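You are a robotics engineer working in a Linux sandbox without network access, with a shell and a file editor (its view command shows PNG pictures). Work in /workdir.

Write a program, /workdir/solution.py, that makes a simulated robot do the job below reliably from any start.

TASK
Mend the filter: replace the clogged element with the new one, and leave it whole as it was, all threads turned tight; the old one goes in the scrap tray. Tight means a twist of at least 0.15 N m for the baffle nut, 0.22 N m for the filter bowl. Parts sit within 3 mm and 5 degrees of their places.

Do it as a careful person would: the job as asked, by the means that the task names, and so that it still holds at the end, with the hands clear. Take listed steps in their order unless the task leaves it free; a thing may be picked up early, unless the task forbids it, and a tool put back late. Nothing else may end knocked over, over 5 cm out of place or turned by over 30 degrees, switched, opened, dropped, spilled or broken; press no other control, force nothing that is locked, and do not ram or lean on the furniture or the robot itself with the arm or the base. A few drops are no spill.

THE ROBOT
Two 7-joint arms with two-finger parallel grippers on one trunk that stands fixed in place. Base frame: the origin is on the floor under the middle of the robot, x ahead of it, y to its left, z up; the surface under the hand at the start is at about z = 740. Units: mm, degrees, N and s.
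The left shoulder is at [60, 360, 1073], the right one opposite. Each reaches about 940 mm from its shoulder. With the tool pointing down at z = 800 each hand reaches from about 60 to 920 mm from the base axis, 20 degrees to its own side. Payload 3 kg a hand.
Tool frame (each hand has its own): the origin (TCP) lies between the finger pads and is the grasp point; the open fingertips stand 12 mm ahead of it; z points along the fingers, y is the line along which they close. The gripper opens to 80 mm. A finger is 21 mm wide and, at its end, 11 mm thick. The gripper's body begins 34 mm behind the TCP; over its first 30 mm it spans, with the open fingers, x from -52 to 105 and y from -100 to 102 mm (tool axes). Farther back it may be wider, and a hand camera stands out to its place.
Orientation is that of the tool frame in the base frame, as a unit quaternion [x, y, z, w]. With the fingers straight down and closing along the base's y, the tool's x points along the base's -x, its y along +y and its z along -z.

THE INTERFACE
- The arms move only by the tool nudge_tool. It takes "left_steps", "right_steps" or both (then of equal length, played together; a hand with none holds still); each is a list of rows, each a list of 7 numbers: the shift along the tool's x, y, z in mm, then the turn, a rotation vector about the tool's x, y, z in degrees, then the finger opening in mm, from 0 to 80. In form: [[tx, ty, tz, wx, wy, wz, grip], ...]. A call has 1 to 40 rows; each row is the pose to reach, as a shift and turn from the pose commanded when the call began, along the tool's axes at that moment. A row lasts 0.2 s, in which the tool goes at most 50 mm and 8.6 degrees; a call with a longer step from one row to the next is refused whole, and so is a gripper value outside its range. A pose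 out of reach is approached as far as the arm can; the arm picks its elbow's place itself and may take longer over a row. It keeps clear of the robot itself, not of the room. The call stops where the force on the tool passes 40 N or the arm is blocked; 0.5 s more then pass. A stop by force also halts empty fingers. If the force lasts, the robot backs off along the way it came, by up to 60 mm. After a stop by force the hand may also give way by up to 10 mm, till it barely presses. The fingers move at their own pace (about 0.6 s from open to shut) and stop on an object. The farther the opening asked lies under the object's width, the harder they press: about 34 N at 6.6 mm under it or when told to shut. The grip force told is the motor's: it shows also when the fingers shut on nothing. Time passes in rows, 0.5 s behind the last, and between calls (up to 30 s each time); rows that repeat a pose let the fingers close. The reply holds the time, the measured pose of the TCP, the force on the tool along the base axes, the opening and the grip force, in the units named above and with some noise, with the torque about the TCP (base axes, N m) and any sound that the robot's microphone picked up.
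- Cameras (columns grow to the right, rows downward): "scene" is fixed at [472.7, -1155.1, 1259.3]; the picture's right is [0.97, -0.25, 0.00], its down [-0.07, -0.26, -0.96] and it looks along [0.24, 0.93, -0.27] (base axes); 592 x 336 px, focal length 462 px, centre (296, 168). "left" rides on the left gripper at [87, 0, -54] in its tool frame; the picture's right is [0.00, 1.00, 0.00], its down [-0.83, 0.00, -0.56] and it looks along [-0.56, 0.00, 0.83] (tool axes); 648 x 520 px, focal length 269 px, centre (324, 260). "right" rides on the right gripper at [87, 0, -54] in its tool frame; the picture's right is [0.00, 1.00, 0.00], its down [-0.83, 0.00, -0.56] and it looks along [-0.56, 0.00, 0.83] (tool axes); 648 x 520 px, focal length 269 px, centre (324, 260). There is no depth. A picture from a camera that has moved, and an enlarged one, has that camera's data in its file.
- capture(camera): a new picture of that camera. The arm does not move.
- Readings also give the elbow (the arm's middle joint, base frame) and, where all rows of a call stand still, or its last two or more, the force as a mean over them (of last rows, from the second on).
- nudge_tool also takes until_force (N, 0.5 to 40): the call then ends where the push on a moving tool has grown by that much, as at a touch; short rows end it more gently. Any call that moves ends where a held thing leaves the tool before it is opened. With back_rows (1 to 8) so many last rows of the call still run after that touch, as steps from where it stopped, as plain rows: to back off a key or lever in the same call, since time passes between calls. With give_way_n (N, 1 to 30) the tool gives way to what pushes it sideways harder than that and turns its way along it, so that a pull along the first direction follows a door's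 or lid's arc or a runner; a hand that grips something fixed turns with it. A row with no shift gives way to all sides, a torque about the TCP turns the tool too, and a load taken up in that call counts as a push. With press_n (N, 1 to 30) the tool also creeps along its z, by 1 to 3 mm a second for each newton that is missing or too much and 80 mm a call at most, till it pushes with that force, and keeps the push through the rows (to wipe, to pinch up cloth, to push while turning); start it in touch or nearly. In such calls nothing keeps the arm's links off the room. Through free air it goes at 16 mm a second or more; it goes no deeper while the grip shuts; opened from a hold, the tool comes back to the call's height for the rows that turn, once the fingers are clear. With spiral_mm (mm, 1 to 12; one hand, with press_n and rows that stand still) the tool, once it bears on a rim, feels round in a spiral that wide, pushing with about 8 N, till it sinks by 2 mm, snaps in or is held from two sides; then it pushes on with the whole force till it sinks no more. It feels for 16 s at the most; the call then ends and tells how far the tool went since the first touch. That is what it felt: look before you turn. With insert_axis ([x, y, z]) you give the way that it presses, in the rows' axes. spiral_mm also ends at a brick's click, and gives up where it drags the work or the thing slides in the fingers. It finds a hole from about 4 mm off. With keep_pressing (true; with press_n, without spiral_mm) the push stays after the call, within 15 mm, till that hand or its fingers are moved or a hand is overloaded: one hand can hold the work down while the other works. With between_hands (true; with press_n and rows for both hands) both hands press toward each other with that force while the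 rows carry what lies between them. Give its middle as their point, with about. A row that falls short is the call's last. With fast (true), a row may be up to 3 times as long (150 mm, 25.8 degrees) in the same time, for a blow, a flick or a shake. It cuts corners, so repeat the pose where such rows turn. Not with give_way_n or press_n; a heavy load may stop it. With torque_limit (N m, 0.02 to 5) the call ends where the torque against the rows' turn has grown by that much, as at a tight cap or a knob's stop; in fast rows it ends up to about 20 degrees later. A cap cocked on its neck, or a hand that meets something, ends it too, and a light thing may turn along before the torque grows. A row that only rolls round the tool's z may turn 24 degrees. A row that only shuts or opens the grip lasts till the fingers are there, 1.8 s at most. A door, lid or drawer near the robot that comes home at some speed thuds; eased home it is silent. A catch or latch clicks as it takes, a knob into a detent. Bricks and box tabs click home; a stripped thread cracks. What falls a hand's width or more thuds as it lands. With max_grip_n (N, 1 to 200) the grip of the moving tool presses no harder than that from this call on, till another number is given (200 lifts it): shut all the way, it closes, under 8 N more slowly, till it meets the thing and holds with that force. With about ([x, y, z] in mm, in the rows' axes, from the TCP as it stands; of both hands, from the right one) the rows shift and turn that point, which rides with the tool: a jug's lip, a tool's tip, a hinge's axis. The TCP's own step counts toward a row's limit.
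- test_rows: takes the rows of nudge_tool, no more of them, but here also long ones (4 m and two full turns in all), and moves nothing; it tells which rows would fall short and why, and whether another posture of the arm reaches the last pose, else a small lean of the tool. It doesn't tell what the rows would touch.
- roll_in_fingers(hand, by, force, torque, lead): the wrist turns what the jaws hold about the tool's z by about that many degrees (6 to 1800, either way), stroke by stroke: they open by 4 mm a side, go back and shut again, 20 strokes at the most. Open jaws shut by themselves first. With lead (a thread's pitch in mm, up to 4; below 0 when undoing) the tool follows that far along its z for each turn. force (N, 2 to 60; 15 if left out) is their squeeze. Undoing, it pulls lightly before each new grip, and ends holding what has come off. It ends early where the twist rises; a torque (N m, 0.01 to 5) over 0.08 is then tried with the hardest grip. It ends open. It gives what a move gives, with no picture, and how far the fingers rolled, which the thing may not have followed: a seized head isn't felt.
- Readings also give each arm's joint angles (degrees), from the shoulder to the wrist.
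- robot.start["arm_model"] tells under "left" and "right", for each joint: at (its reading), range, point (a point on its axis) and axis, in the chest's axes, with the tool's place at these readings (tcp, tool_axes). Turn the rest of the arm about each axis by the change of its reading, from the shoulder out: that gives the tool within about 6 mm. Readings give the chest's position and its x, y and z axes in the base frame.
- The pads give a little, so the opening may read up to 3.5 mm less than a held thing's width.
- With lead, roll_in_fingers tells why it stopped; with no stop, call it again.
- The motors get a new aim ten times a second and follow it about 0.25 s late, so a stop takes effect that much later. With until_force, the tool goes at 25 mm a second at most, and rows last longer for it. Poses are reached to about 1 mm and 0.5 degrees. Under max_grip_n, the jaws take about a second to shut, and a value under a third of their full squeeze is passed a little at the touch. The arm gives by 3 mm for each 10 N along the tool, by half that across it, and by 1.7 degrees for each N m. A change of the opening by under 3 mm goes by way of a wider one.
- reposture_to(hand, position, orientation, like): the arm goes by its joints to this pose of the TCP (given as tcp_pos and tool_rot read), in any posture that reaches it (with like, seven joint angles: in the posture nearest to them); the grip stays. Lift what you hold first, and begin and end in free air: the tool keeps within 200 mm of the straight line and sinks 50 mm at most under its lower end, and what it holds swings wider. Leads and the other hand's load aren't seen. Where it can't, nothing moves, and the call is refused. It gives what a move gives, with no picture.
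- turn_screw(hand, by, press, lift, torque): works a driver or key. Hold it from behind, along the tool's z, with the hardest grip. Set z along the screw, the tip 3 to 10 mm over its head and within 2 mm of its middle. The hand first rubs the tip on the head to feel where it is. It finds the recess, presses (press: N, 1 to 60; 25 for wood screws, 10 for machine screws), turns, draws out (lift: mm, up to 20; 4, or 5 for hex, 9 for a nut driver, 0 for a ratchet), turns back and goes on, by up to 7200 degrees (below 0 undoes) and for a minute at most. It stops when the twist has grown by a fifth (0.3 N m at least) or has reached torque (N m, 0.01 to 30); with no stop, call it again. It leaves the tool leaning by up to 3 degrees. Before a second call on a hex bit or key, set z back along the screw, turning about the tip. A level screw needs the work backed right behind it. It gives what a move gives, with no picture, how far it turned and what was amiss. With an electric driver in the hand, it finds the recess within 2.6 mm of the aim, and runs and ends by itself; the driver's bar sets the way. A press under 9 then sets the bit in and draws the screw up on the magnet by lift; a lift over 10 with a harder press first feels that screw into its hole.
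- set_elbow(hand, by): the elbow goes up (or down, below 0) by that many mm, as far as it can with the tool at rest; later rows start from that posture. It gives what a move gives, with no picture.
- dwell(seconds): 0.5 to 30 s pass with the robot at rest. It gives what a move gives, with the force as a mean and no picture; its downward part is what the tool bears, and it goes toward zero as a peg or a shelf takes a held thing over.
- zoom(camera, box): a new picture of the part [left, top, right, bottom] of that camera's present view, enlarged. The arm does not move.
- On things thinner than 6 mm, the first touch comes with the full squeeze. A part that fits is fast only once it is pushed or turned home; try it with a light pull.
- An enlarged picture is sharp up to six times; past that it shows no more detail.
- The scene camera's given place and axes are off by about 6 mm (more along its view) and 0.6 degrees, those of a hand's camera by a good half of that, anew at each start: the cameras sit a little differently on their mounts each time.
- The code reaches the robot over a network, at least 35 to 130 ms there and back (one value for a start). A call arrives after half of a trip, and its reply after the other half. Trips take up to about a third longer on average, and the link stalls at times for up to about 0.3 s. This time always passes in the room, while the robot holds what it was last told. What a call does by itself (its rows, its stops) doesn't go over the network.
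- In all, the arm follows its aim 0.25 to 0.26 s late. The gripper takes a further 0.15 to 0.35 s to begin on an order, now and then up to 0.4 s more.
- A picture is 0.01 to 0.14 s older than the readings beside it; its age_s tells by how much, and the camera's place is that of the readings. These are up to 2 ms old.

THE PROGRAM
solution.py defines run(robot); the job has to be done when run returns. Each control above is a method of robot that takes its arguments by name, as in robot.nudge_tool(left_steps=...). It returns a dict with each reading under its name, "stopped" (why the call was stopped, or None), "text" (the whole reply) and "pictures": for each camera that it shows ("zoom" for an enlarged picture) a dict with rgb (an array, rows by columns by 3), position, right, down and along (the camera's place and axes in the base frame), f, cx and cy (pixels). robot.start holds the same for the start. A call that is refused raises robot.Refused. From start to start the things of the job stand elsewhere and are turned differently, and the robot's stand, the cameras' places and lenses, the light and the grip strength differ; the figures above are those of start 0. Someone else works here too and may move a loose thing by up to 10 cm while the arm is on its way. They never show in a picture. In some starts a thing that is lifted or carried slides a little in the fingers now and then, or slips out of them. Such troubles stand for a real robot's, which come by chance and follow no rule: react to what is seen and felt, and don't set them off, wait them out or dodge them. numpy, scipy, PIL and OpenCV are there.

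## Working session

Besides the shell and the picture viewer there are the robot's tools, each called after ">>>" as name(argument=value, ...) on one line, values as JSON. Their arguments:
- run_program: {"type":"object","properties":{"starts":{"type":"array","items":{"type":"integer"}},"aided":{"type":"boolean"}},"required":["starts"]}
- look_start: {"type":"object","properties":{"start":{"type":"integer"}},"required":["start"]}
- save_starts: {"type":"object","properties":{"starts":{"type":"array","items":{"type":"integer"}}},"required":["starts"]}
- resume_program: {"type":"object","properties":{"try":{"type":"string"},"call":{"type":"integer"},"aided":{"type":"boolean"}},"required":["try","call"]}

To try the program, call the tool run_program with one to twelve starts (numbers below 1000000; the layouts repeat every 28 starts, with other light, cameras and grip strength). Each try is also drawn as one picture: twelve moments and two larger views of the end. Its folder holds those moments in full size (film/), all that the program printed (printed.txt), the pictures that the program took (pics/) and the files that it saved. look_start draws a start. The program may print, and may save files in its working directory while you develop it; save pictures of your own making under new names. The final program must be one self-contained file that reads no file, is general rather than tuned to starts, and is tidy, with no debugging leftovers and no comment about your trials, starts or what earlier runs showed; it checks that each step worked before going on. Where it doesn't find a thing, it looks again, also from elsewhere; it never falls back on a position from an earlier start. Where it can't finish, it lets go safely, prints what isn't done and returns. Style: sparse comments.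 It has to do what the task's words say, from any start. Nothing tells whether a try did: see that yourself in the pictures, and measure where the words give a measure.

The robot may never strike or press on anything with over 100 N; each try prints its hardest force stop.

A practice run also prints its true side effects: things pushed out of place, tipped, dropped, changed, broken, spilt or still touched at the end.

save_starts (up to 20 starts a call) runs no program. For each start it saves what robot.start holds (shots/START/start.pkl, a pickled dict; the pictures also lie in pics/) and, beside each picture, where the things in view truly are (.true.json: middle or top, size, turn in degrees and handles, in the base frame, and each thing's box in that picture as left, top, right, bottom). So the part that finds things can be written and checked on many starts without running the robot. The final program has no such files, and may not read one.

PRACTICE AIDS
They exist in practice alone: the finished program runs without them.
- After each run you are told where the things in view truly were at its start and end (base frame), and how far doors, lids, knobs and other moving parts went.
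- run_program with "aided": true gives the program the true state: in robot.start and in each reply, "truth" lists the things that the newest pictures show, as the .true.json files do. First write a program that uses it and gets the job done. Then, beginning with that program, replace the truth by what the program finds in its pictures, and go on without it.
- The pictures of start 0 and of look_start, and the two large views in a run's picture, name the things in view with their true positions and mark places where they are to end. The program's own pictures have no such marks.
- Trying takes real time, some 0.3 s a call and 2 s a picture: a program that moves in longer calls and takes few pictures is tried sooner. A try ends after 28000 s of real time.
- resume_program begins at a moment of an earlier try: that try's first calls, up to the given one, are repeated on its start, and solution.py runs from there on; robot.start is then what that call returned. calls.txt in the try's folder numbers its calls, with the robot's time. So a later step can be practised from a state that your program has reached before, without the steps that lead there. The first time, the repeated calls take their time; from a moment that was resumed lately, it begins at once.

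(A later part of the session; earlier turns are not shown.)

```bash
cd /workdir && ls && cat build.sh && cat src/a_base.py && cat src/e_job.py
```

```text
build.sh
dev.py
dv.py
e1.py
e10.py
e2.py
e3.py
e4.py
e5.py
e6.py
e7.py
e8.py
e9.py
jg.py
lib0.py
lib1.py
mont.py
pics
runs
shots
sm.sh
solution.py
src
src_v1
src_v2
src_v3
start0
tab.py
tr.sh
tw.py
vis.py
#!/bin/bash
cd /workdir
cat src/a_base.py src/b_vision.py src/c_map.py src/d_arm.py src/e_job.py > vis.py
if [ "$1" = final ]; then cp vis.py solution.py; else cat vis.py dev.py > solution.py; fi
python3 -m pyflakes vis.py 2>/dev/null; python3 -c "import solution" && wc -l vis.py
"""Replace the element of the air filter: take it apart, scrap the old element, build it up again."""
from dataclasses import dataclass, replace
from itertools import groupby, product

import cv2
import numpy as np
from scipy import ndimage
from scipy.spatial.transform import Rotation as Rot

TABLE = 740.0
UP = np.array([0.0, 0.0, 1.0])
DOWN = Rot.from_quat([0, 1, 0, 0])
BENCH = (480, 1000, -700, 460)  # x and y range that is searched and mapped
HEAD = TABLE + 56
TRAY_FLOOR, TRAY_RIM = TABLE + 4, TABLE + 31
FILTER_BODY = ((52, HEAD), (22, HEAD + 10), (3, HEAD + 60))  # radius and top of head, thread and stud
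PICTURE = np.array([648, 520])
ABOVE_FINGERS = 332  # picture rows that the open fingers never reach
GAPE, LOOSE = 22, 14  # how much wider than a part the fingers open to take it, and to leave it
STANDOFF = 60
SIDES = (-45, 45, 125, -125)  # turns of the hand from which to look
TRIES = 8


class Failed(Exception):
    """The job cannot go on."""


class Retry(Exception):
    """A step went amiss and may be tried again."""


@dataclass(frozen=True)
class Part:
    """A round part; heights count along its axis from its foot."""
    name: str
    spot: tuple       # (colour, radius, height) of the patch that is searched for
    look: tuple       # (colour, radius, from, to) of each piece that the cameras see
    body: tuple       # (radius, from, to) of each piece that takes up room
    hold: float       # height of the TCP in the grip
    width: float      # opening in that grip
    seat: float       # height of its foot above the table when fitted
    lean_ok: float    # tilt from which it safely drops back on its foot
    squeeze: float
    sure: float = 0.7  # outline score from which a close look is believed
    rest: float = 90.0  # tilt when it lies on its side
    bore: float = 0.0
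    either_way: bool = False
    pitch: float = 0.0
    turns: float = 0.0
    tight: float = 0.0

    @property
    def radius(self):
        return max(r for r, _, _ in self.body)

    @property
    def length(self):
        return self.body[-1][2]

    def drop(self, rise):
        """How far its lowest point lies under its middle, given the upward share of its axis."""
        flat = np.sqrt(np.maximum(1 - rise ** 2, 0))
        return np.max([r * flat - (z - self.length / 2) * rise for r, *ends in self.body for z in ends], axis=0)


GUARD = Part('bowl guard', ('blue', 28, 38), (('blue', 27.6, 0, 75.5),), ((28.5, 0, 76),),
             hold=72, width=57, seat=56, lean_ok=18, squeeze=22, sure=0.6, either_way=True)
BOWL = Part('filter bowl', ('brass', 7, 87), (('dark', 24, 0, 10), ('glass', 24, 10, 80), ('brass', 5.2, 85.5, 90.5), ('dark', 4, 91, 101)),
            ((24, 0, 80), (7, 80, 102)), hold=71, width=47, seat=56, lean_ok=10, squeeze=25,
            pitch=2.0, turns=3.0, tight=0.22)
NUT = Part('baffle nut', ('dark', 13, 6), (('dark', 16.5, 0, 3.5), ('dark', 10.5, 3.5, 19)),
           ((16.5, 0, 3.5), (10.5, 3.5, 19)), hold=18, width=21, seat=102, lean_ok=30, squeeze=22,
           rest=108, pitch=1.0, turns=6.0, tight=0.15)
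OLD = Part('clogged element', ('brown', 13, 20), (('brown', 13.5, 0, 36),), ((13.5, 0, 36),),
           hold=27, width=26, seat=66, lean_ok=18, squeeze=16, either_way=True)
NEW = replace(OLD, name='new element', spot=('pale', 13, 26), look=(('white', 13.5, 0, 36),),
              bore=8.5, sure=0.6)


@dataclass
class Pose:
    """Middle and foot-to-top axis of a part, with how well the pictures bear it out."""
    mid: np.ndarray
    axis: np.ndarray
    score: float = 0.0
    turn: float = 0.0  # about its axis, since the start
    slack: float = 0.0  # of a target: how far tilted from it the part may be let go

    @property
    def tilt(self):
        return float(np.degrees(np.arccos(np.clip(self.axis[2], -1, 1))))

    def at(self, part, height):
        return self.mid + self.axis * (height - part.length / 2)

    def lowest(self, part):
        return self.mid[2] - part.drop(self.axis[2])

    def flipped(self, part):
        """Turned end for end, with its widest piece left in place."""
        return Pose(2 * self.at(part, np.mean(part.body[0][1:])) - self.mid, -self.axis)


def standing(part, foot, **more):
    return Pose(np.asarray(foot, float) + UP * part.length / 2, UP, **more)


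def resting(part, place, tilt, toward=180):
    """A target on the table."""
    axis = tilted(tilt, toward)
    return Pose(np.array([*place, TABLE + part.drop(axis[2])]), axis, slack=15 if tilt else part.lean_ok)


def unit(v):
    v = np.asarray(v, float)
    return v / np.maximum(np.linalg.norm(v, axis=-1, keepdims=True), 1e-9)


def norm(v):
    return float(np.linalg.norm(v))


def wrap(angle, period=360.0):
    return (angle + period / 2) % period - period / 2


def tilted(tilt, toward):
    """Unit vectors tilted from the vertical toward a bearing."""
    tilt, toward = np.broadcast_arrays(np.radians(tilt), np.radians(toward))
    return np.stack([np.sin(tilt) * np.cos(toward), np.sin(tilt) * np.sin(toward), np.cos(tilt)], axis=-1)


def around(axis, angles):
    """Unit vectors square to an axis."""
    first = unit(np.cross(axis, [0.6, 0.7, 0.39]))
    return tilted(90, angles)[:, :2] @ [first, np.cross(axis, first)]


def bearing(v):
    return float(np.degrees(np.arctan2(v[1], v[0])))


def ramp(x, lo, hi):
    return np.clip((x - lo) / (hi - lo), 0, 1)



# ---------------------------------------------------------------- the job

def tilt_cost(tilt, limit):
    return 0.15 * abs(tilt) + 2 * (tilt / max(limit, 1)) ** 2


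class Job:
    def __init__(self, robot):
        self.robot = robot
        self.arms = [Arm(robot, 'right'), Arm(robot, 'left')]
        self.main = self.arms[0]  # the arm nearer to the filter
        self.bench = Bench()
        self.windows = 0.0  # bearing of the guard's windows as found
        self.misses = []  # poses of the hand in which a pick has failed in this step
        self.steady = False  # a search has just found the part where it was
        self.steps = [('find the filter and the new element', self.survey, None)]
        self.steps += [(f'take off the {part.name}', self.take_off, part) for part in (GUARD, BOWL, NUT)]
        self.steps.append(('put the clogged element in the scrap tray', self.scrap, OLD))
        self.steps += [(f'fit the {part.name}', self.put_on, part) for part in (NEW, NUT, BOWL, GUARD)]
        self.steps.append(('see that the clogged element is still in the tray', self.check_scrap, OLD))

    def do(self):
        while self.steps:
            self.attempt(*self.steps[0])
            print(f'Done: {self.steps.pop(0)[0]}.')

    def attempt(self, title, step, part):
        self.misses, self.bench.wanted = [], part
        for count in range(TRIES):
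            try:
                if count:
                    self.let_go()
                if count and part:
                    self.locate(part)
                    self.make_room(part)
                return step(part)
            except Retry as trouble:
                print(f'Trouble on the way to {title}: {trouble}.')
        raise Failed(f'{TRIES} tries to {title} failed')

    def finish(self):
        for _ in range(3):
            try:
                self.let_go()
                return self.use(None)
            except (Failed, Retry, self.robot.Refused) as trouble:
                print(f'Trouble in clearing the hands: {trouble}.')

    # ------------------------------------------------------------ getting about

    def nearest(self, point):
        return min(self.arms, key=lambda arm: norm(arm.shoulder[:2] - point[:2]) + 30 * arm.sign)

    def travel(self, arm, goal):
        """Cross to above a pose, clear of everything. A load is carried no higher than need be."""
        points = hand_points(arm.reading('grip_width'))
        if arm.load:
            points = np.vstack([points, *rims(arm.load, arm.grasp)])
        tops, way = self.bench.skyline(arm.load), [arm.aim] + arm.aim.way_to(goal, 10, 5)
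        places = np.array([aim.p * [1, 1, 0] + aim.rot.apply(points) for aim in way])
        heights = np.max(tops[cell_of(places)] - places[..., 2], axis=1) + 6
        if not arm.load:
            if heights.max() > arm.aim.p[2] + 1:
                arm.go(arm.aim.at_height(heights.max()))
            return arm.go(goal.at_least(heights.max()), hold=1)
        heights = np.maximum(heights[:-1], heights[1:])
        heights = np.minimum(np.maximum.accumulate(heights), np.maximum.accumulate(heights[::-1])[::-1])
        for _, leg in groupby(range(len(heights)), lambda i: (heights.max() - heights[i]) // 35):
            leg = list(leg)
            arm.go(way[leg[0]].at_height(heights[leg].max()))
            arm.go(way[leg[-1] + 1].at_height(heights[leg].max()), hold=1)

    def lower(self, arm, goal):
        if norm(goal.p - arm.aim.p) > 0.5 and arm.go(goal, step=10, until_force=4):
            if norm(goal.p - arm.aim.p) > 3:
                raise Retry('something is in the way')

    def use(self, arm):
        """Bring the other hand out of this one's way."""
        for other in self.arms:
            if other is not arm and norm(other.aim.p - other.home) > 30:
                out = (other.aim.p - other.shoulder) * [1, 1, 0]
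                other.go(other.aim.at_least(TABLE + 220))
                self.travel(other, Aim(other.shoulder + unit(out) * min(norm(out), 600), 0.0, np.zeros(2)))
                other.park()

    def let_go(self):
        """Set down whatever is held, and lift both hands clear."""
        for arm in self.arms:
            if arm.slipped:
                self.bench.poses[arm.slipped] = self.bench.landing(arm.slipped, arm.load_pose())
                arm.slipped = None
            if arm.load:
                arm.go(arm.aim.moved(30 * UP), step=10)
                held = abs(wrap(PITCHES - arm.pitch)).argmin()
                self.set_down(arm, min(self.targets(arm, arm.load), key=lambda target: target[1][held])[0])
            if arm.opening < arm.reading('grip_width') - 3 and arm.reading('grip_width') > 8:
                arm.go(opening=arm.reading('grip_width') + GAPE, hold=3)
            if arm.aim.p[2] < TABLE + 200:
                arm.go(arm.aim.at_least(TABLE + 200), step=15)

    # ------------------------------------------------------------ looking

    def hover(self, arm, point, turn, height):
        """Bring the hand over a point, leaning as far as the reach asks, and take a picture."""
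        self.use(arm)
        yaw = arm.middle_yaw(point) - turn * arm.sign
        out = unit((point - arm.shoulder)[:2])
        for lean in range(0, 55, 5):
            aim = Aim(np.array([*(point[:2] - out * np.tan(np.radians(lean)) * (height - point[2])), height]),
                      yaw, out * lean)
            if arm.strain(aim.p, aim.rot.as_matrix()) < 2 + lean / 8:
                break
        if arm.aim.p[2] < TABLE + 160:
            arm.go(arm.aim.at_least(TABLE + 160))
        arm.opening = 80.0
        self.travel(arm, aim)
        return arm.view()

    def circle(self, arm, point, radius, height):
        """Wide and enlarged pictures of one place from three sides."""
        wide, close = [], []
        for turn in (-100, 0, 100):
            wide.append(self.hover(arm, point, turn, height))
            close.append(arm.close_up(wide[-1], point, radius))
        return wide, close

    def overview(self, turn):
        y = -60 if self.bench.filter is None else self.bench.filter[1]
        stations = ((self.arms[1], 680, y + 190), (self.arms[0], 680, y - 370), (self.arms[0], 690, y - 130))
        return [self.hover(arm, np.array([x, y, TABLE]), turn, TABLE + 300) for arm, x, y in stations]

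    def survey(self, _):
        """Find the filter, set the cameras by it, and map the bench."""
        bench = self.bench
        views = [View(self.robot.start['pictures'][arm.side], arm.camera, ABOVE_FINGERS) for arm in self.arms]
        for turn in SIDES:
            views += self.overview(turn)
            found = search(views, GUARD, (560, -450, HEAD), (920, 350, HEAD + 70))
            found = [pose for pose in found if pose.score > 0.3 and pose.tilt < 12]
            if found:
                break
        else:
            raise Failed('the filter was not found')
        guard, close = standing(GUARD, [*found[0].mid[:2], HEAD]), []
        self.main = self.nearest(guard.mid)
        for arm in sorted(self.arms, key=lambda arm: arm is self.main):
            wide, enlarged = self.circle(arm, guard.mid, 68, TABLE + 210)
            views, close = views + wide, close + enlarged
        place, used = calibrate(close, guard)
        if used < 4:
            raise Retry('the filter could not be measured')
        for view in views + close:
            view.aim()
        bench.filter = place[:2]
        bench.poses = {part: bench.seated(part) for part in (OLD, NUT, BOWL, GUARD)}
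        self.windows = window_turn(close, bench.poses[GUARD])
        bench.survey(views)
        bench.tray = find_tray(views)
        bench.poses[NEW] = self.hunt(NEW, views)
        bench.survey(views)

    def examine(self, part, guess, views):
        """Look closely at one place and give the likeliest pose there. The wide pictures are added to views."""
        floor, size = (-np.inf, -np.inf, TABLE), part.length / 2 + part.radius + 15
        point = np.maximum(guess.mid, floor)
        wide, close = self.circle(self.nearest(point), point, size, max(TABLE + 170, point[2] + part.length / 2 + 70))
        views += wide
        guesses = search(close, part, np.maximum(point - size, floor), point + size)[:2] + [guess]
        poses = best_first(scrutinise(close, part, guess) for guess in guesses)
        poses.append(at_rest(close, part, poses[0].mid))
        if not part.either_way:
            poses.append(scrutinise(close, part, poses[0].flipped(part)))
        pose = best_first(replace(pose, score=pose.score - self.bench.doubt(part, pose)) for pose in poses)[0]
        if part is GUARD:
            pose.axis = pose.axis * np.copysign(1, pose.axis[2])
            pose.axis = -pose.axis if upside_down(close, pose) else pose.axis
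        return pose

    def hunt(self, part, views, examined=()):
        """Search the whole bench, from more sides and with less certainty if need be."""
        examined, places = list(examined), []
        for count in range(len(SIDES) + 1):
            views += self.overview(SIDES[count - 1]) if count else []
            guesses = search(views, part, (530, -560, TABLE), (980, 400, TABLE + 20 + part.length))
< truncated lines 371-386 >
...core < part.sure - 0.2 * self.steady:
            pose = self.hunt(part, views, [pose])
            self.steady = norm(pose.mid - last.mid) < 5
        self.bench.poses[part] = replace(pose, turn=last.turn)

    def confirm(self, arm, part, pose):
        """The pose of a part under the hand, if it is still about the same."""
        close = [arm.close_up(arm.view(), pose.mid, part.length / 2 + part.radius + 10)]
        seen = fit(close, part, pose, 3 * np.eye(3)[:2])
        steady, self.steady = self.steady, False
        if seen.score < part.sure - 0.35 or norm(seen.mid - pose.mid) > 9:
            if steady:
                return pose
            raise Retry(f'the {part.name} is not where it was')
        upright_guard = part is GUARD and pose.tilt < 9
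        turned = wrap(window_turn(close, seen) - self.windows - pose.turn, 60) if upright_guard else 0
        return replace(pose, mid=seen.mid, turn=pose.turn + turned)

    def look_for_tray(self):
        tray = self.bench.tray
        for count, turn in enumerate(SIDES):
            if tray is not None:
                middle = np.array([*tray.mean(axis=0), TABLE])
                self.bench.tray = find_tray([self.hover(self.nearest(middle), middle, turn, TABLE + 250)])
            if self.bench.tray is None and (count or tray is None):
                self.bench.tray = find_tray(self.overview(turn))
            if self.bench.tray is not None:
                return
        raise Failed('the scrap tray was not found')

    # ------------------------------------------------------------ choosing how to hold things

    def holds(self, arm, part, grip, pitches=PITCHES, turns=TURNS, grasp=None):
        """Tool places, frames and costs for a grip, by turn and pitch; or for a load's grasp, at the grip's pose."""
        pose, frame = grip.pose, frames(grip.pose.axis, pitches, turns)
        if grasp is None:
            p = pose.at(part, grip.hold) - grip.short * frame[..., 2]
            tips = 12 * abs(frame[..., 2, 2]) + 10.5 * abs(frame[..., 2, 0])
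            p[..., 2] = np.maximum(p[..., 2], max(pose.lowest(part), TABLE) + tips + 2.5)
        else:
            p = pose.mid - frame @ grasp.mid
            p[..., 2] += part.drop(frame[..., 2, :] @ grasp.axis) - part.drop(pose.axis[2])
        cost = grip.cost + arm.strain(p, frame) + 4 * (1 + frame[..., 2, 2])
        able = np.isfinite(cost) & (abs(frame[..., 2, 1]) < 0.3)
        points = p[able][:, None] + hand_points(grip.opening) @ np.swapaxes(frame[able], 1, 2)
        approach = points - np.multiply.outer((0, STANDOFF / 2, STANDOFF), frame[able][:, None, :, 2])
        cost[able] += (1, 0.5, 0.5) @ self.bench.crowding(approach, part, pose)
        return p, frame, np.where(able, cost, np.inf)

    def taking(self, arm, part, grip):
        """Like holds, but the palm has to clear the part, and poses that have failed cost more."""
        p, frame, cost = self.holds(arm, part, grip)
        z = frame[..., 2]
        cost[part.drop(z @ grip.pose.axis) + np.sum((p - grip.pose.mid) * z, axis=-1) > PALM - 1.5] = np.inf
        for miss in self.misses:
            alike = ramp(np.sum(frame * miss.rot.as_matrix(), axis=(2, 3)), 2.5, 3)
            cost += 20 * alike * ramp(np.linalg.norm(p - miss.p, axis=-1), 30, 10)
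        if part.pitch and self.bench.on_filter(part):
            cost[z[..., 2] > -0.999] = np.inf
        return p, frame, cost

    def effort(self, part):
        ways = product(self.arms, grips(part, self.bench.poses[part]))
        return min(self.taking(arm, part, grip)[2].min() for arm, grip in ways)

    def placing(self, arm, part, target):
        """The cost of letting a part go at a target, by the pitch of the grip."""
        tilts = abs(wrap(PITCHES[:, None] - PITCHES))
        cost = self.holds(arm, part, leaving(part, target))[2].min(axis=0) + tilt_cost(tilts, target.slack)
        return np.where(tilts <= target.slack, cost, np.inf).min(axis=1) + np.interp(abs(PITCHES), (0, 5, 90), (0, 2.5, 11))

    def targets(self, arm, part, goal=None, detour=20):
        """Where an arm could take a part, each with its cost by the pitch of the grip."""
        if goal and (arm is self.main or not part.pitch):
            yield goal, np.where(abs(PITCHES) <= (180 if goal.slack else 30), self.placing(arm, part, goal), np.inf)
        tilt = self.bench.poses[part].tilt
        for place, cost in self.bench.free_spots(part, [arm.shoulder] + [self.main.shoulder] * bool(part.pitch)):
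            upright = resting(part, place, 0)
            stand = self.placing(arm, part, upright)
            yield upright, stand + 0.15 * cost + detour
            lying = [resting(part, place, part.rest, toward) for toward in (180, 120, -120)]
            for target in lying * (tilt > 45) + [resting(part, place, 180)] * (tilt > 135):
                lay = self.placing(arm, part, target)
                yield target, lay + min(np.min(lay + stand), 100) + 0.15 * cost + 1.5 * detour

    def plan(self, part, goal, detour):
        """Arm and grip to take a part to its goal, or at the cost of a detour to a spot where it can be taken anew."""
        arms = [self.main] if part.pitch and self.bench.on_filter(part) else self.arms
        targets, options = {arm: list(self.targets(arm, part, goal, detour)) for arm in arms}, []
        later = min((placing.min() for arm in arms for target, placing in targets[arm] if target is goal), default=0)
        for arm in arms:
            for grip in grips(part, self.bench.poses[part]):
                p, frame, taking = self.taking(arm, part, grip)
                for target, placing in targets[arm]:
                    if target.tilt > 45 or grip.hold == part.hold:
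                        cost = taking + placing + (arm is not self.main) + (0 if target is goal else later)
                        for i in zip(*np.unravel_index(np.argsort(cost, axis=None)[:20], cost.shape)):
                            options.append((cost[i], arm, p[i], frame[i], grip, target))
        return self.first_reachable(options, 0.004)

    def first_reachable(self, options, turn_cost):
        """Of options that begin with a cost, an arm, a place and a frame: the cheapest that the arm can reach."""
        options = [option for option in sorted(options, key=lambda option: option[0])[:80] if np.isfinite(option[0])]
        options = [(cost, arm, arm.aim_of(p, frame), *rest) for cost, arm, p, frame, *rest in options]
        for _, arm, aim, *rest in sorted(options, key=lambda o: o[0] + turn_cost * abs(o[2].yaw - o[1].aim.yaw)):
            self.use(arm)
            if arm.can_reach(aim):
                return arm, aim, *rest
        raise Failed('there is no way to reach a part or its place')

    def delivery(self, arm, target):
        """The tool pose that brings the load to a target, within its slack. The guard keeps its turn."""
        tilts = np.arange(-(target.slack // 3), target.slack // 3 + 1) * 3.0
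        keep = arm.load is GUARD and target.tilt < 45
        turns = np.arange(-180, 180, 60) if keep else TURNS
        p, frame, cost = self.holds(arm, arm.load, leaving(arm.load, target), arm.pitch + tilts,
                                    turns - keep * arm.grasp.turn, arm.grasp)
        cost += tilt_cost(tilts, target.slack) + 0.03 * keep * abs(turns[:, None])
        return self.first_reachable([(cost[i], arm, p[i], frame[i]) for i in np.ndindex(cost.shape)], 0.01)[1]

    # ------------------------------------------------------------ handling

    def pick(self, part, goal=None, detour=20):
        """Take hold of a part and lift it. Gives the arm and the target that the grip was chosen for."""
        arm, aim, grip, target = self.plan(part, goal, detour)
        pose, fitted = self.bench.poses[part], self.bench.on_filter(part)
        arm.opening = grip.opening
        self.misses.append(aim)
        self.travel(arm, aim.back(STANDOFF))
        self.lower(arm, aim.back(STANDOFF))
        self.misses.pop()
        seen = self.bench.poses[part] = self.confirm(arm, part, pose)
        shift = (seen.mid - pose.mid) * (not fitted)
        self.misses.append(aim)
        arm.go(aim.moved(shift).back(STANDOFF - 15), step=15)
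        self.lower(arm, aim.moved(shift))
        arm.take(part, Pose(grip.pose.mid + shift, grip.pose.axis, turn=seen.turn), grip.endwise)
        self.misses.pop()
        if part.pitch and fitted:
            self.unscrew(arm, part)
        arm.go(arm.aim.moved(15 * UP), step=4)
        return arm, target

    def set_down(self, arm, target):
        part, aim, floor = arm.load, self.delivery(arm, target), target.lowest(arm.load)
        self.travel(arm, aim)
        if not arm.go(aim.moved(-14 * UP), step=5, until_force=3):
            raise Retry(f'the {part.name} met nothing to stand on')
        if not arm.load_is_down(floor + (11 if target.tilt < 45 else 25)):
            self.bench.fixed[distance_to(target.mid) < 40] = arm.load_pose().lowest(part)
            raise Retry(f'something lies where the {part.name} is to stand')
        landed = arm.load_pose()
        place = landed.at(part, 0) if target.tilt < 45 else landed.mid
        self.bench.poses[part] = Pose(np.array([*place[:2], target.mid[2]]), target.axis, turn=landed.turn)
        self.withdraw(arm)
        self.bench.poses[part] = self.confirm(arm, part, self.bench.poses[part])

    def withdraw(self, arm):
        if arm.load:
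            arm.release()
        arm.go(arm.aim.moved(10 * UP), step=5)
        arm.go(arm.aim.back(STANDOFF - 5), step=20, hold=1)

    def make_room(self, part):
        """Move away the loose parts that hinder the hand in taking this one."""
        poses = self.bench.poses
        for other in (GUARD, BOWL, NUT, NEW):
            if other is not part and not self.bench.on_filter(other) and norm(poses[other].mid - poses[part].mid) < 150:
                self.locate(other)
                crowded, pose = self.effort(part), poses.pop(other)
                free, poses[other] = self.effort(part), pose
                if crowded > free + (4 if self.misses else 12):
                    self.set_down(*self.pick(other))

    def fetch(self, part, goal):
        """Pick a part up in a grip that suits its goal, standing it up or bringing it nearer first if need be."""
        for detour in (15, 40, 80, 200):
            arm, target = self.pick(part, goal, detour)
            if target is goal:
                return arm
            self.set_down(arm, target)
        raise Retry(f'no grip on the {part.name} suits its place')

    def centre(self, arm, height, yaw=None):
        aim = Aim(np.array([*self.bench.filter, height]), arm.aim.yaw if yaw is None else yaw, np.zeros(2))
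        arm.go(aim, step=5, hold=1)

    def unscrew(self, arm, part):
        """Roll a part off its thread, till it follows a light pull."""
        left = 360 * part.turns + 60
        for _ in range(12):
            arm.load = None
            rolled, stop = arm.roll(by=-min(max(left, 90), 1440), force=30, lead=-part.pitch)
            left -= rolled
            if 'come off' not in stop:
                self.centre(arm, TABLE + part.seat + part.hold + part.pitch * (part.turns - max(left, 0) / 360))
            arm.shut(part, part.squeeze)
            if 'come off' in stop or (stop or left < 60) and not arm.go(arm.aim.moved(7 * UP), step=1, until_force=8):
                arm.load = part
                return
        raise Retry(f'the {part.name} did not come off its thread ({stop})')

    def screw_on(self, arm, part):
        turned = 0.0
        for _ in range(6):
            self.centre(arm, TABLE + part.seat + part.hold + part.pitch * max(part.turns - turned / 360, 0))
            arm.shut(part, 15)
            rolled, stop = arm.roll(by=1800, force=15, lead=part.pitch, torque=1.5 * part.tight)
            turned += rolled
            if stop or turned > 360 * (part.turns + 2):
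                break
        if 'twist' not in stop or turned < 0.7 * 360 * part.turns:
            raise Retry(f'the {part.name} did not run home in {turned:.0f} degrees ({stop})')

    def tighten(self, arm, part):
        """Twist in small steps with the hardest grip, till the wrist reads well over the torque or the pads slip."""
        for _ in range(4):
            self.centre(arm, TABLE + part.seat + part.hold, arm.middle_yaw(arm.aim.p) + 60)
            rest, peak = arm.twist(24), 0.0
            arm.shut(part, 200)
            for _ in range(36):
                arm.go(replace(arm.aim, yaw=arm.aim.yaw - 3 / part.pitch), turn=1, hold=1, torque_limit=2)
                if peak or arm.twist(6) - rest > part.tight - 0.02:
                    twist = arm.twist(24) - rest
                    peak = max(peak, twist)
                    if twist > part.tight + 0.06 or twist < peak - 0.05:
                        break
            arm.go(opening=part.width + GAPE, hold=3)
            if peak > part.tight + 0.03:
                return print(f'The {part.name} is tightened to {peak:.2f} N m.')
        raise Retry(f'the {part.name} did not get tight')

    # ------------------------------------------------------------ the steps

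    def take_off(self, part):
        self.set_down(*self.pick(part))

    def scrap(self, part):
        for _ in range(3):
            self.look_for_tray()
            if self.bench.in_tray(part):
                return
            goal = standing(part, [*self.bench.tray.mean(axis=0), TRAY_FLOOR], slack=30)
            self.set_down(self.fetch(part, goal), goal)
        raise Retry(f'the {part.name} is not in the tray')

    def check_scrap(self, part):
        self.locate(part)
        self.scrap(part)

    def put_on(self, part):
        seat = self.bench.seated(part)
        rise = part.pitch * part.turns
        entry = seat.lowest(part) + rise
        arm = self.fetch(part, seat)
        aim = self.delivery(arm, seat)
        self.travel(arm, aim)
        arm.heard = ''
        arm.go(aim.moved(-6 * UP), step=4, until_force=4)
        if arm.load_is_down(entry + 2):
            arm.press(8)
        else:
            arm.press(10, spiral_mm=5)
        if not arm.load_is_down(entry + 3.5):
            raise Retry(f'the {part.name} did not sink into place')
        self.bench.poses[part] = standing(part, [*self.bench.filter, entry])
        if part.pitch:
            arm.release()
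            self.screw_on(arm, part)
            self.tighten(arm, part)
        self.bench.poses[part] = seat
        self.withdraw(arm)
        seen = self.confirm(arm, part, seat)
        if part is GUARD and ('snap' not in arm.heard or abs(seen.turn) > 4):
            raise Retry(f'the {part.name} did not snap in as it was')


def run(robot):
    job = Job(robot)
    try:
        job.do()
    except Exception as trouble:
        print(f'Stopped: {trouble}. Not done: {"; ".join(title for title, _, _ in job.steps)}.')
    job.finish()
```

```bash
cd /workdir && cat src/d_arm.py; sed -n 205,240p src/e_job.py
```

```text
# ---------------------------------------------------------------- the arms

def block(x, y, z, spacing, front=True):
    """Points on the sides and the front of a box in the tool's frame."""
    edges = [np.linspace(a, b, 2 + int((b - a) / spacing)) for a, b in (x, y, z)]
    points = np.stack(np.meshgrid(*edges), axis=-1).reshape(-1, 3)
    return points[np.isin(points[:, 0], x) | np.isin(points[:, 1], y) | front & (points[:, 2] == z[1])]


HAND = np.vstack([block((-31, 31), (-102, 102), (-34, -33), 11),
                  block((-42, 42), (-102, 102), (-92, -44), 14, front=False),
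                  block((-53, -45), (-18, 18), (-85, -44), 13),
                  block((48, 103), (-14, 14), (-70, -46), 13), block((103, 112), (-14, 14), (-85, -56), 15),
                  block((-58, 58), (-58, 58), (-270, -105), 24, front=False)])
FINGER = np.vstack([block((-10.5, 10.5), (1, 13), (-10, 12), 8), block((-10.5, 10.5), (8, 26), (-34, -22), 13)])
PALM = 34  # behind the TCP
FOLDED = [0, -25, 0, 142, 0, 62, 0]  # joint angles of a parked arm
PITCHES, TURNS = np.arange(-180, 180, 5), np.arange(0, 360, 15)


def hand_points(opening):
    finger = FINGER + [0, opening / 2, 0]
    return np.vstack([HAND, finger, finger * [1, -1, 1]])


def frames(axis, pitches, turns):
    """Tool frames that close squarely across an axis, by turn about it and by pitch away from it."""
    side = unit(np.cross(UP, axis)) if abs(axis[2]) < 0.9999 else np.array([0.0, 1.0, 0.0])
    base = np.column_stack([np.cross(axis, side), side, -axis])
    about = Rot.from_rotvec(np.outer(turns, axis), degrees=True).as_matrix()
    return about[:, None] @ base @ Rot.from_rotvec(np.outer(pitches, [0, 1, 0]), degrees=True).as_matrix()


@dataclass
class Grip:
    """A way to take a part: its pose once the fingers have squared it, the height held, and their opening before."""
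    pose: Pose
    hold: float
    opening: float
    cost: float = 0.0
    short: float = 0.0  # how far the fingers stop short of its axis
    endwise: bool = False


def leaving(part, target):
    return Grip(target, part.hold, part.width + LOOSE)


def roomy_grips(part, pose):
    """The ways to take a part. One that has fallen over may also be held lower, askew, or by its ends."""
    if pose.tilt < 45:
        yield Grip(pose, part.hold, part.width + GAPE)
        return
    element = part in (OLD, NEW)
    holds = np.linspace(part.hold, 8, 1 + int(part.length // 37))
    skews = (0, 20, -20, 40, -40) if pose.tilt < 135 else (0,)
    for way, hold, skew in product((1, -1) if element else (1,), holds, skews):
        span = (2 * part.radius + 21 * abs(np.sin(np.radians(skew)))) / np.cos(np.radians(skew))
        axis = way * tilted(pose.tilt, bearing(pose.axis) + skew)
        mid = pose.mid + (way * pose.axis - axis) * (hold - part.length / 2)
        yield Grip(Pose(mid, axis), hold, span + 18, 0.3 * abs(skew))
    if element:
        yield Grip(Pose(pose.mid, unit(np.cross(UP, pose.axis))), part.length / 2, part.length + 18, 15, endwise=True)


def grips(part, pose):
    """Each grip as it is, and for tight places with the fingertips less wide apart."""
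    for grip in roomy_grips(part, pose):
        tight = replace(grip, opening=grip.opening - 10, cost=grip.cost + 10, short=0 if part is NUT else 5)
        yield from (way for way in (grip, tight) if way.opening <= 80)


def leant(lean):
    return Rot.from_rotvec([lean[1], -lean[0], 0], degrees=True)


def yaw_and_lean(rot):
    z = rot.apply(UP)
    lean = np.degrees(np.arctan2(norm(z[:2]), -z[2])) * unit(z[:2])
    return bearing((leant(lean).inv() * rot).apply([-1, 0, 0])), lean


@dataclass
class Aim:
    """A pose of the tool: pointing down, turned by yaw (not wrapped), then leant toward base x and y."""
    p: np.ndarray
    yaw: float
    lean: np.ndarray

    @property
    def rot(self):
        return leant(self.lean) * Rot.from_euler('z', self.yaw, degrees=True) * DOWN

    def moved(self, shift):
        return replace(self, p=self.p + shift)

    def back(self, distance):
        return self.moved(self.rot.apply([0, 0, -distance]))

    def at_height(self, z):
        return self.moved(UP * (z - self.p[2]))

    def at_least(self, z):
        return self.at_height(max(z, self.p[2]))

    def angle_to(self, other):
        return abs(other.yaw - self.yaw) + norm(other.lean - self.lean)

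    def toward(self, other, t):
        return Aim(self.p + t * (other.p - self.p), self.yaw + t * (other.yaw - self.yaw),
                   self.lean + t * (other.lean - self.lean))

    def way_to(self, other, step, turn):
        n = int(np.ceil(max(norm(other.p - self.p) / step, self.angle_to(other) / turn, 1)))
        return [self.toward(other, (i + 1) / n) for i in range(n)]


class Arm:
    def __init__(self, robot, side):
        self.robot, self.side = robot, side
        self.sign = 1 if side == 'left' else -1
        self.shoulder = np.array(robot.start['chest position']) + [60, 360 * self.sign, 0]
        self.home = np.array([470.0, 370.0 * self.sign, 1080.0])
        self.camera = Camera()
        self.reply = robot.start
        self.aim = self.measured()
        self.opening = 80.0
        self.load = self.grasp = None  # the part held, and its pose in the tool's frame
        self.slipped = None
        self.heard = ''

    def reading(self, name):
        return self.reply[f'{self.side}_{name}']

    def measured(self):
        p = np.array(self.reading('tcp_pos'), float)
        yaw, lean = yaw_and_lean(Rot.from_quat(self.reading('tool_rot')))
        by_joint = bearing(p - self.shoulder) + self.sign * self.reading('joint angles')[6]
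        return Aim(p, by_joint + wrap(yaw - by_joint), lean)

    def middle_yaw(self, p):
        """The yaw at which the last joint is in the middle of its range."""
        return bearing(p - self.shoulder) - 45 * self.sign

    def wrist(self, p, frame):
        """For tool poses: the shoulder's distance from the wrist, and the last joint's angle from its middle."""
        z = frame[..., 2]
        span = p - 207 * z - self.shoulder
        out = unit(span - z * np.sum(span * z, axis=-1, keepdims=True))
        twist = np.degrees(np.arctan2(-np.sum(out * frame[..., 1], axis=-1), -np.sum(out * frame[..., 0], axis=-1)))
        return np.linalg.norm(span - 88 * out, axis=-1), wrap(twist + 45 * self.sign)

    def aim_of(self, p, frame):
        yaw, lean = yaw_and_lean(Rot.from_matrix(frame))
        by_joint = self.middle_yaw(p) + self.wrist(p, frame)[1]
        return Aim(p, by_joint + wrap(yaw - by_joint), lean)

    def strain(self, p, frame):
        """A cost for how near tool poses lie to the arm's limits; infinite beyond them."""
        z, (stretch, joint) = frame[..., 2], self.wrist(p, frame)
        outward = np.sum(z[..., :2] * unit((p - 207 * z - self.shoulder)[..., :2]), axis=-1)
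        cost = 4 * ramp(stretch, 680, 708) + 3 * ramp(abs(joint), 100, 155) + 6 * ramp(outward, 0.4, 0.8)
        return np.where((stretch > 708) | (abs(joint) > 155) | (z[..., 2] > -0.55), np.inf, cost)

    def rows(self, way):
        inverse = self.aim.rot.inv()
        return {f'{self.side}_steps': [[*inverse.apply(a.p - self.aim.p).tolist(),
                                        *(inverse * a.rot).as_rotvec(degrees=True).tolist(), float(self.opening)]
                                       for a in way]}

    def can_reach(self, goal):
        above = goal.at_least(min(self.aim.p[2], TABLE + 160))
        try:
            return 'every row is in reach' in self.robot.test_rows(**self.rows(self.aim.way_to(above, 200, 45) + [goal]))
        except self.robot.Refused:
            return False

    def go(self, goal=None, opening=None, step=40.0, turn=8.0, hold=0, **options):
        """Move in a straight line. Tells whether a touch or a twist ended the move."""
        self.opening = self.opening if opening is None else min(opening, 80.0)
        goal, misses = goal or self.aim, 0
        while misses < 3:
            way = self.aim.way_to(goal, min(step, 25) if self.load else step, turn)
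            way += way[-1:] * hold
            size = int(min(40, 170 / turn)) if self.aim.angle_to(goal) > 170 else 40
            self.reply = self.robot.nudge_tool(**self.rows(way[:size]), **options)
            self.heard += str(self.reply.get('heard') or '')
            self.aim, real = way[:size][-1], self.measured()
            astray = norm(real.p - self.aim.p) > 6 or real.angle_to(self.aim) > 4
            if self.reply['stopped'] or astray or 'press_n' in options:
                self.aim = real
            elif norm(self.reading('wrist_force')) < 2.5:
                self.aim = self.aim.toward(real, 0.4)
            self.check_load()
            if 'blocked' in (self.reply['stopped'] or ''):
                self.robot.set_elbow(hand=self.side, by=100)
            if self.reply['stopped'] or 'press_n' in options:
                if options.keys() & {'until_force', 'torque_limit', 'press_n'}:
                    return True
                break
            if len(way) <= size and not astray:
                return False
            misses += astray
        raise Retry(f'the {self.side} arm did not arrive ({self.reply["stopped"] or "out of reach"})')

    def park(self):
        """Draw back by the joints, which also brings a stray elbow in."""
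        self.reply = self.robot.reposture_to(hand=self.side, position=self.home.tolist(),
                                             orientation=DOWN.as_quat().tolist(), like=FOLDED)
        self.aim = self.measured()

    def check_load(self):
        if self.load and self.reading('grip_width') < self.load.width - 8:
            self.slipped, self.load = self.load, None
            raise Retry(f'the {self.slipped.name} slipped from the fingers')

    def shut(self, part, force, endwise=False):
        self.go(opening=0, hold=6, max_grip_n=force)
        width = self.reading('grip_width')
        if not -4 < width - (part.length if endwise else part.width) < (14 if part is NUT else 4):
            self.go(opening=max(part.width, width) + GAPE, hold=3)
            raise Retry(f'the fingers shut to {width:.0f} mm, which is not the {part.name}')

    def take(self, part, pose, endwise):
        self.shut(part, part.squeeze, endwise)
        inverse = self.aim.rot.inv()
        self.load = part
        self.grasp = Pose(inverse.apply(pose.mid - self.aim.p) * [1, 0, 1], inverse.apply(pose.axis),
                          turn=pose.turn - self.aim.yaw)

    @property
    def pitch(self):
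        return np.degrees(np.arctan2(self.grasp.axis[0], -self.grasp.axis[2]))

    def load_pose(self):
        rot = self.aim.rot
        return Pose(self.aim.p + rot.apply(self.grasp.mid), rot.apply(self.grasp.axis), turn=self.grasp.turn + self.aim.yaw)

    def load_is_down(self, height):
        """Whether the load reaches down to a height, if need be by having slid in the fingers."""
        pose = self.load_pose()
        if pose.lowest(self.load) > height:
            seen = fit([self.view(None)], self.load, pose, [6 * UP, self.aim.rot.apply([0, 1.5, 0])], rounds=12)
            slide = pose.mid[2] - seen.mid[2]
            if seen.score > 0.18 and 2 < slide < 22:
                self.grasp.mid -= self.aim.rot.inv().apply(slide * UP)
        return self.load_pose().lowest(self.load) <= height

    def press(self, force, **options):
        self.go(hold=3, press_n=force, insert_axis=self.aim.rot.inv().apply(-UP).tolist(), **options)

    def release(self):
        part, self.load = self.load, None
        self.go(opening=max(part.width, self.reading('grip_width')) + LOOSE, hold=3)
        self.aim = self.measured()

    def roll(self, **options):
        """Turn what is between the jaws. Gives the angle, and the reason for stopping if there was one."""
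        self.reply = self.robot.roll_in_fingers(hand=self.side, **options)
        self.aim = self.measured()
        self.opening = 0.0 if self.reading('gripper_force') > 3 else min(self.reading('grip_width'), 80.0)
        return abs(self.reply['fingers rolled']), self.reply['stopped'] or ''

    def twist(self, count):
        """The torque about the vertical, as a mean of so many readings."""
        return np.mean([self.robot.dwell(seconds=0.5)[f'{self.side}_wrist_torque'][2] for _ in range(count)])

    def view(self, rows=ABOVE_FINGERS):
        return View(self.robot.capture(camera=self.side)['pictures'][self.side], self.camera, rows)

    def close_up(self, wide, point, radius):
        """An enlarged picture round a point, lit like the wide one."""
        uv, depth = wide.project(point)
        half = np.clip(radius * wide.f / depth, 45, 165) * np.array([1.25, 1.0])
        uv = np.clip(uv, half, PICTURE - half)
        left, top, right, bottom = box = np.r_[uv - half, uv + half].astype(int).tolist()
        pic = self.robot.zoom(camera=self.side, box=box)['pictures']['zoom']
        return View(pic, self.camera, level=np.median(wide.all_light[top:bottom, left:right]))
            self.steady = norm(pose.mid - last.mid) < 5
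        self.bench.poses[part] = replace(pose, turn=last.turn)

    def confirm(self, arm, part, pose):
        """The pose of a part under the hand, if it is still about the same."""
        close = [arm.close_up(arm.view(), pose.mid, part.length / 2 + part.radius + 10)]
        seen = fit(close, part, pose, 3 * np.eye(3)[:2])
        steady, self.steady = self.steady, False
        if seen.score < part.sure - 0.35 or norm(seen.mid - pose.mid) > 9:
            if steady:
                return pose
            raise Retry(f'the {part.name} is not where it was')
        upright_guard = part is GUARD and pose.tilt < 9
        turned = wrap(window_turn(close, seen) - self.windows - pose.turn, 60) if upright_guard else 0
        return replace(pose, mid=seen.mid, turn=pose.turn + turned)

    def look_for_tray(self):
        tray = self.bench.tray
        for count, turn in enumerate(SIDES):
            if tray is not None:
                middle = np.array([*tray.mean(axis=0), TABLE])
                self.bench.tray = find_tray([self.hover(self.nearest(middle), middle, turn, TABLE + 250)])
            if self.bench.tray is None and (count or tray is None):
                self.bench.tray = find_tray(self.overview(turn))
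            if self.bench.tray is not None:
                return
        raise Failed('the scrap tray was not found')

    # ------------------------------------------------------------ choosing how to hold things

    def holds(self, arm, part, grip, pitches=PITCHES, turns=TURNS, grasp=None):
        """Tool places, frames and costs for a grip, by turn and pitch; or for a load's grasp, at the grip's pose."""
        pose, frame = grip.pose, frames(grip.pose.axis, pitches, turns)
        if grasp is None:
            p = pose.at(part, grip.hold) - grip.short * frame[..., 2]
            tips = 12 * abs(frame[..., 2, 2]) + 10.5 * abs(frame[..., 2, 0])
```

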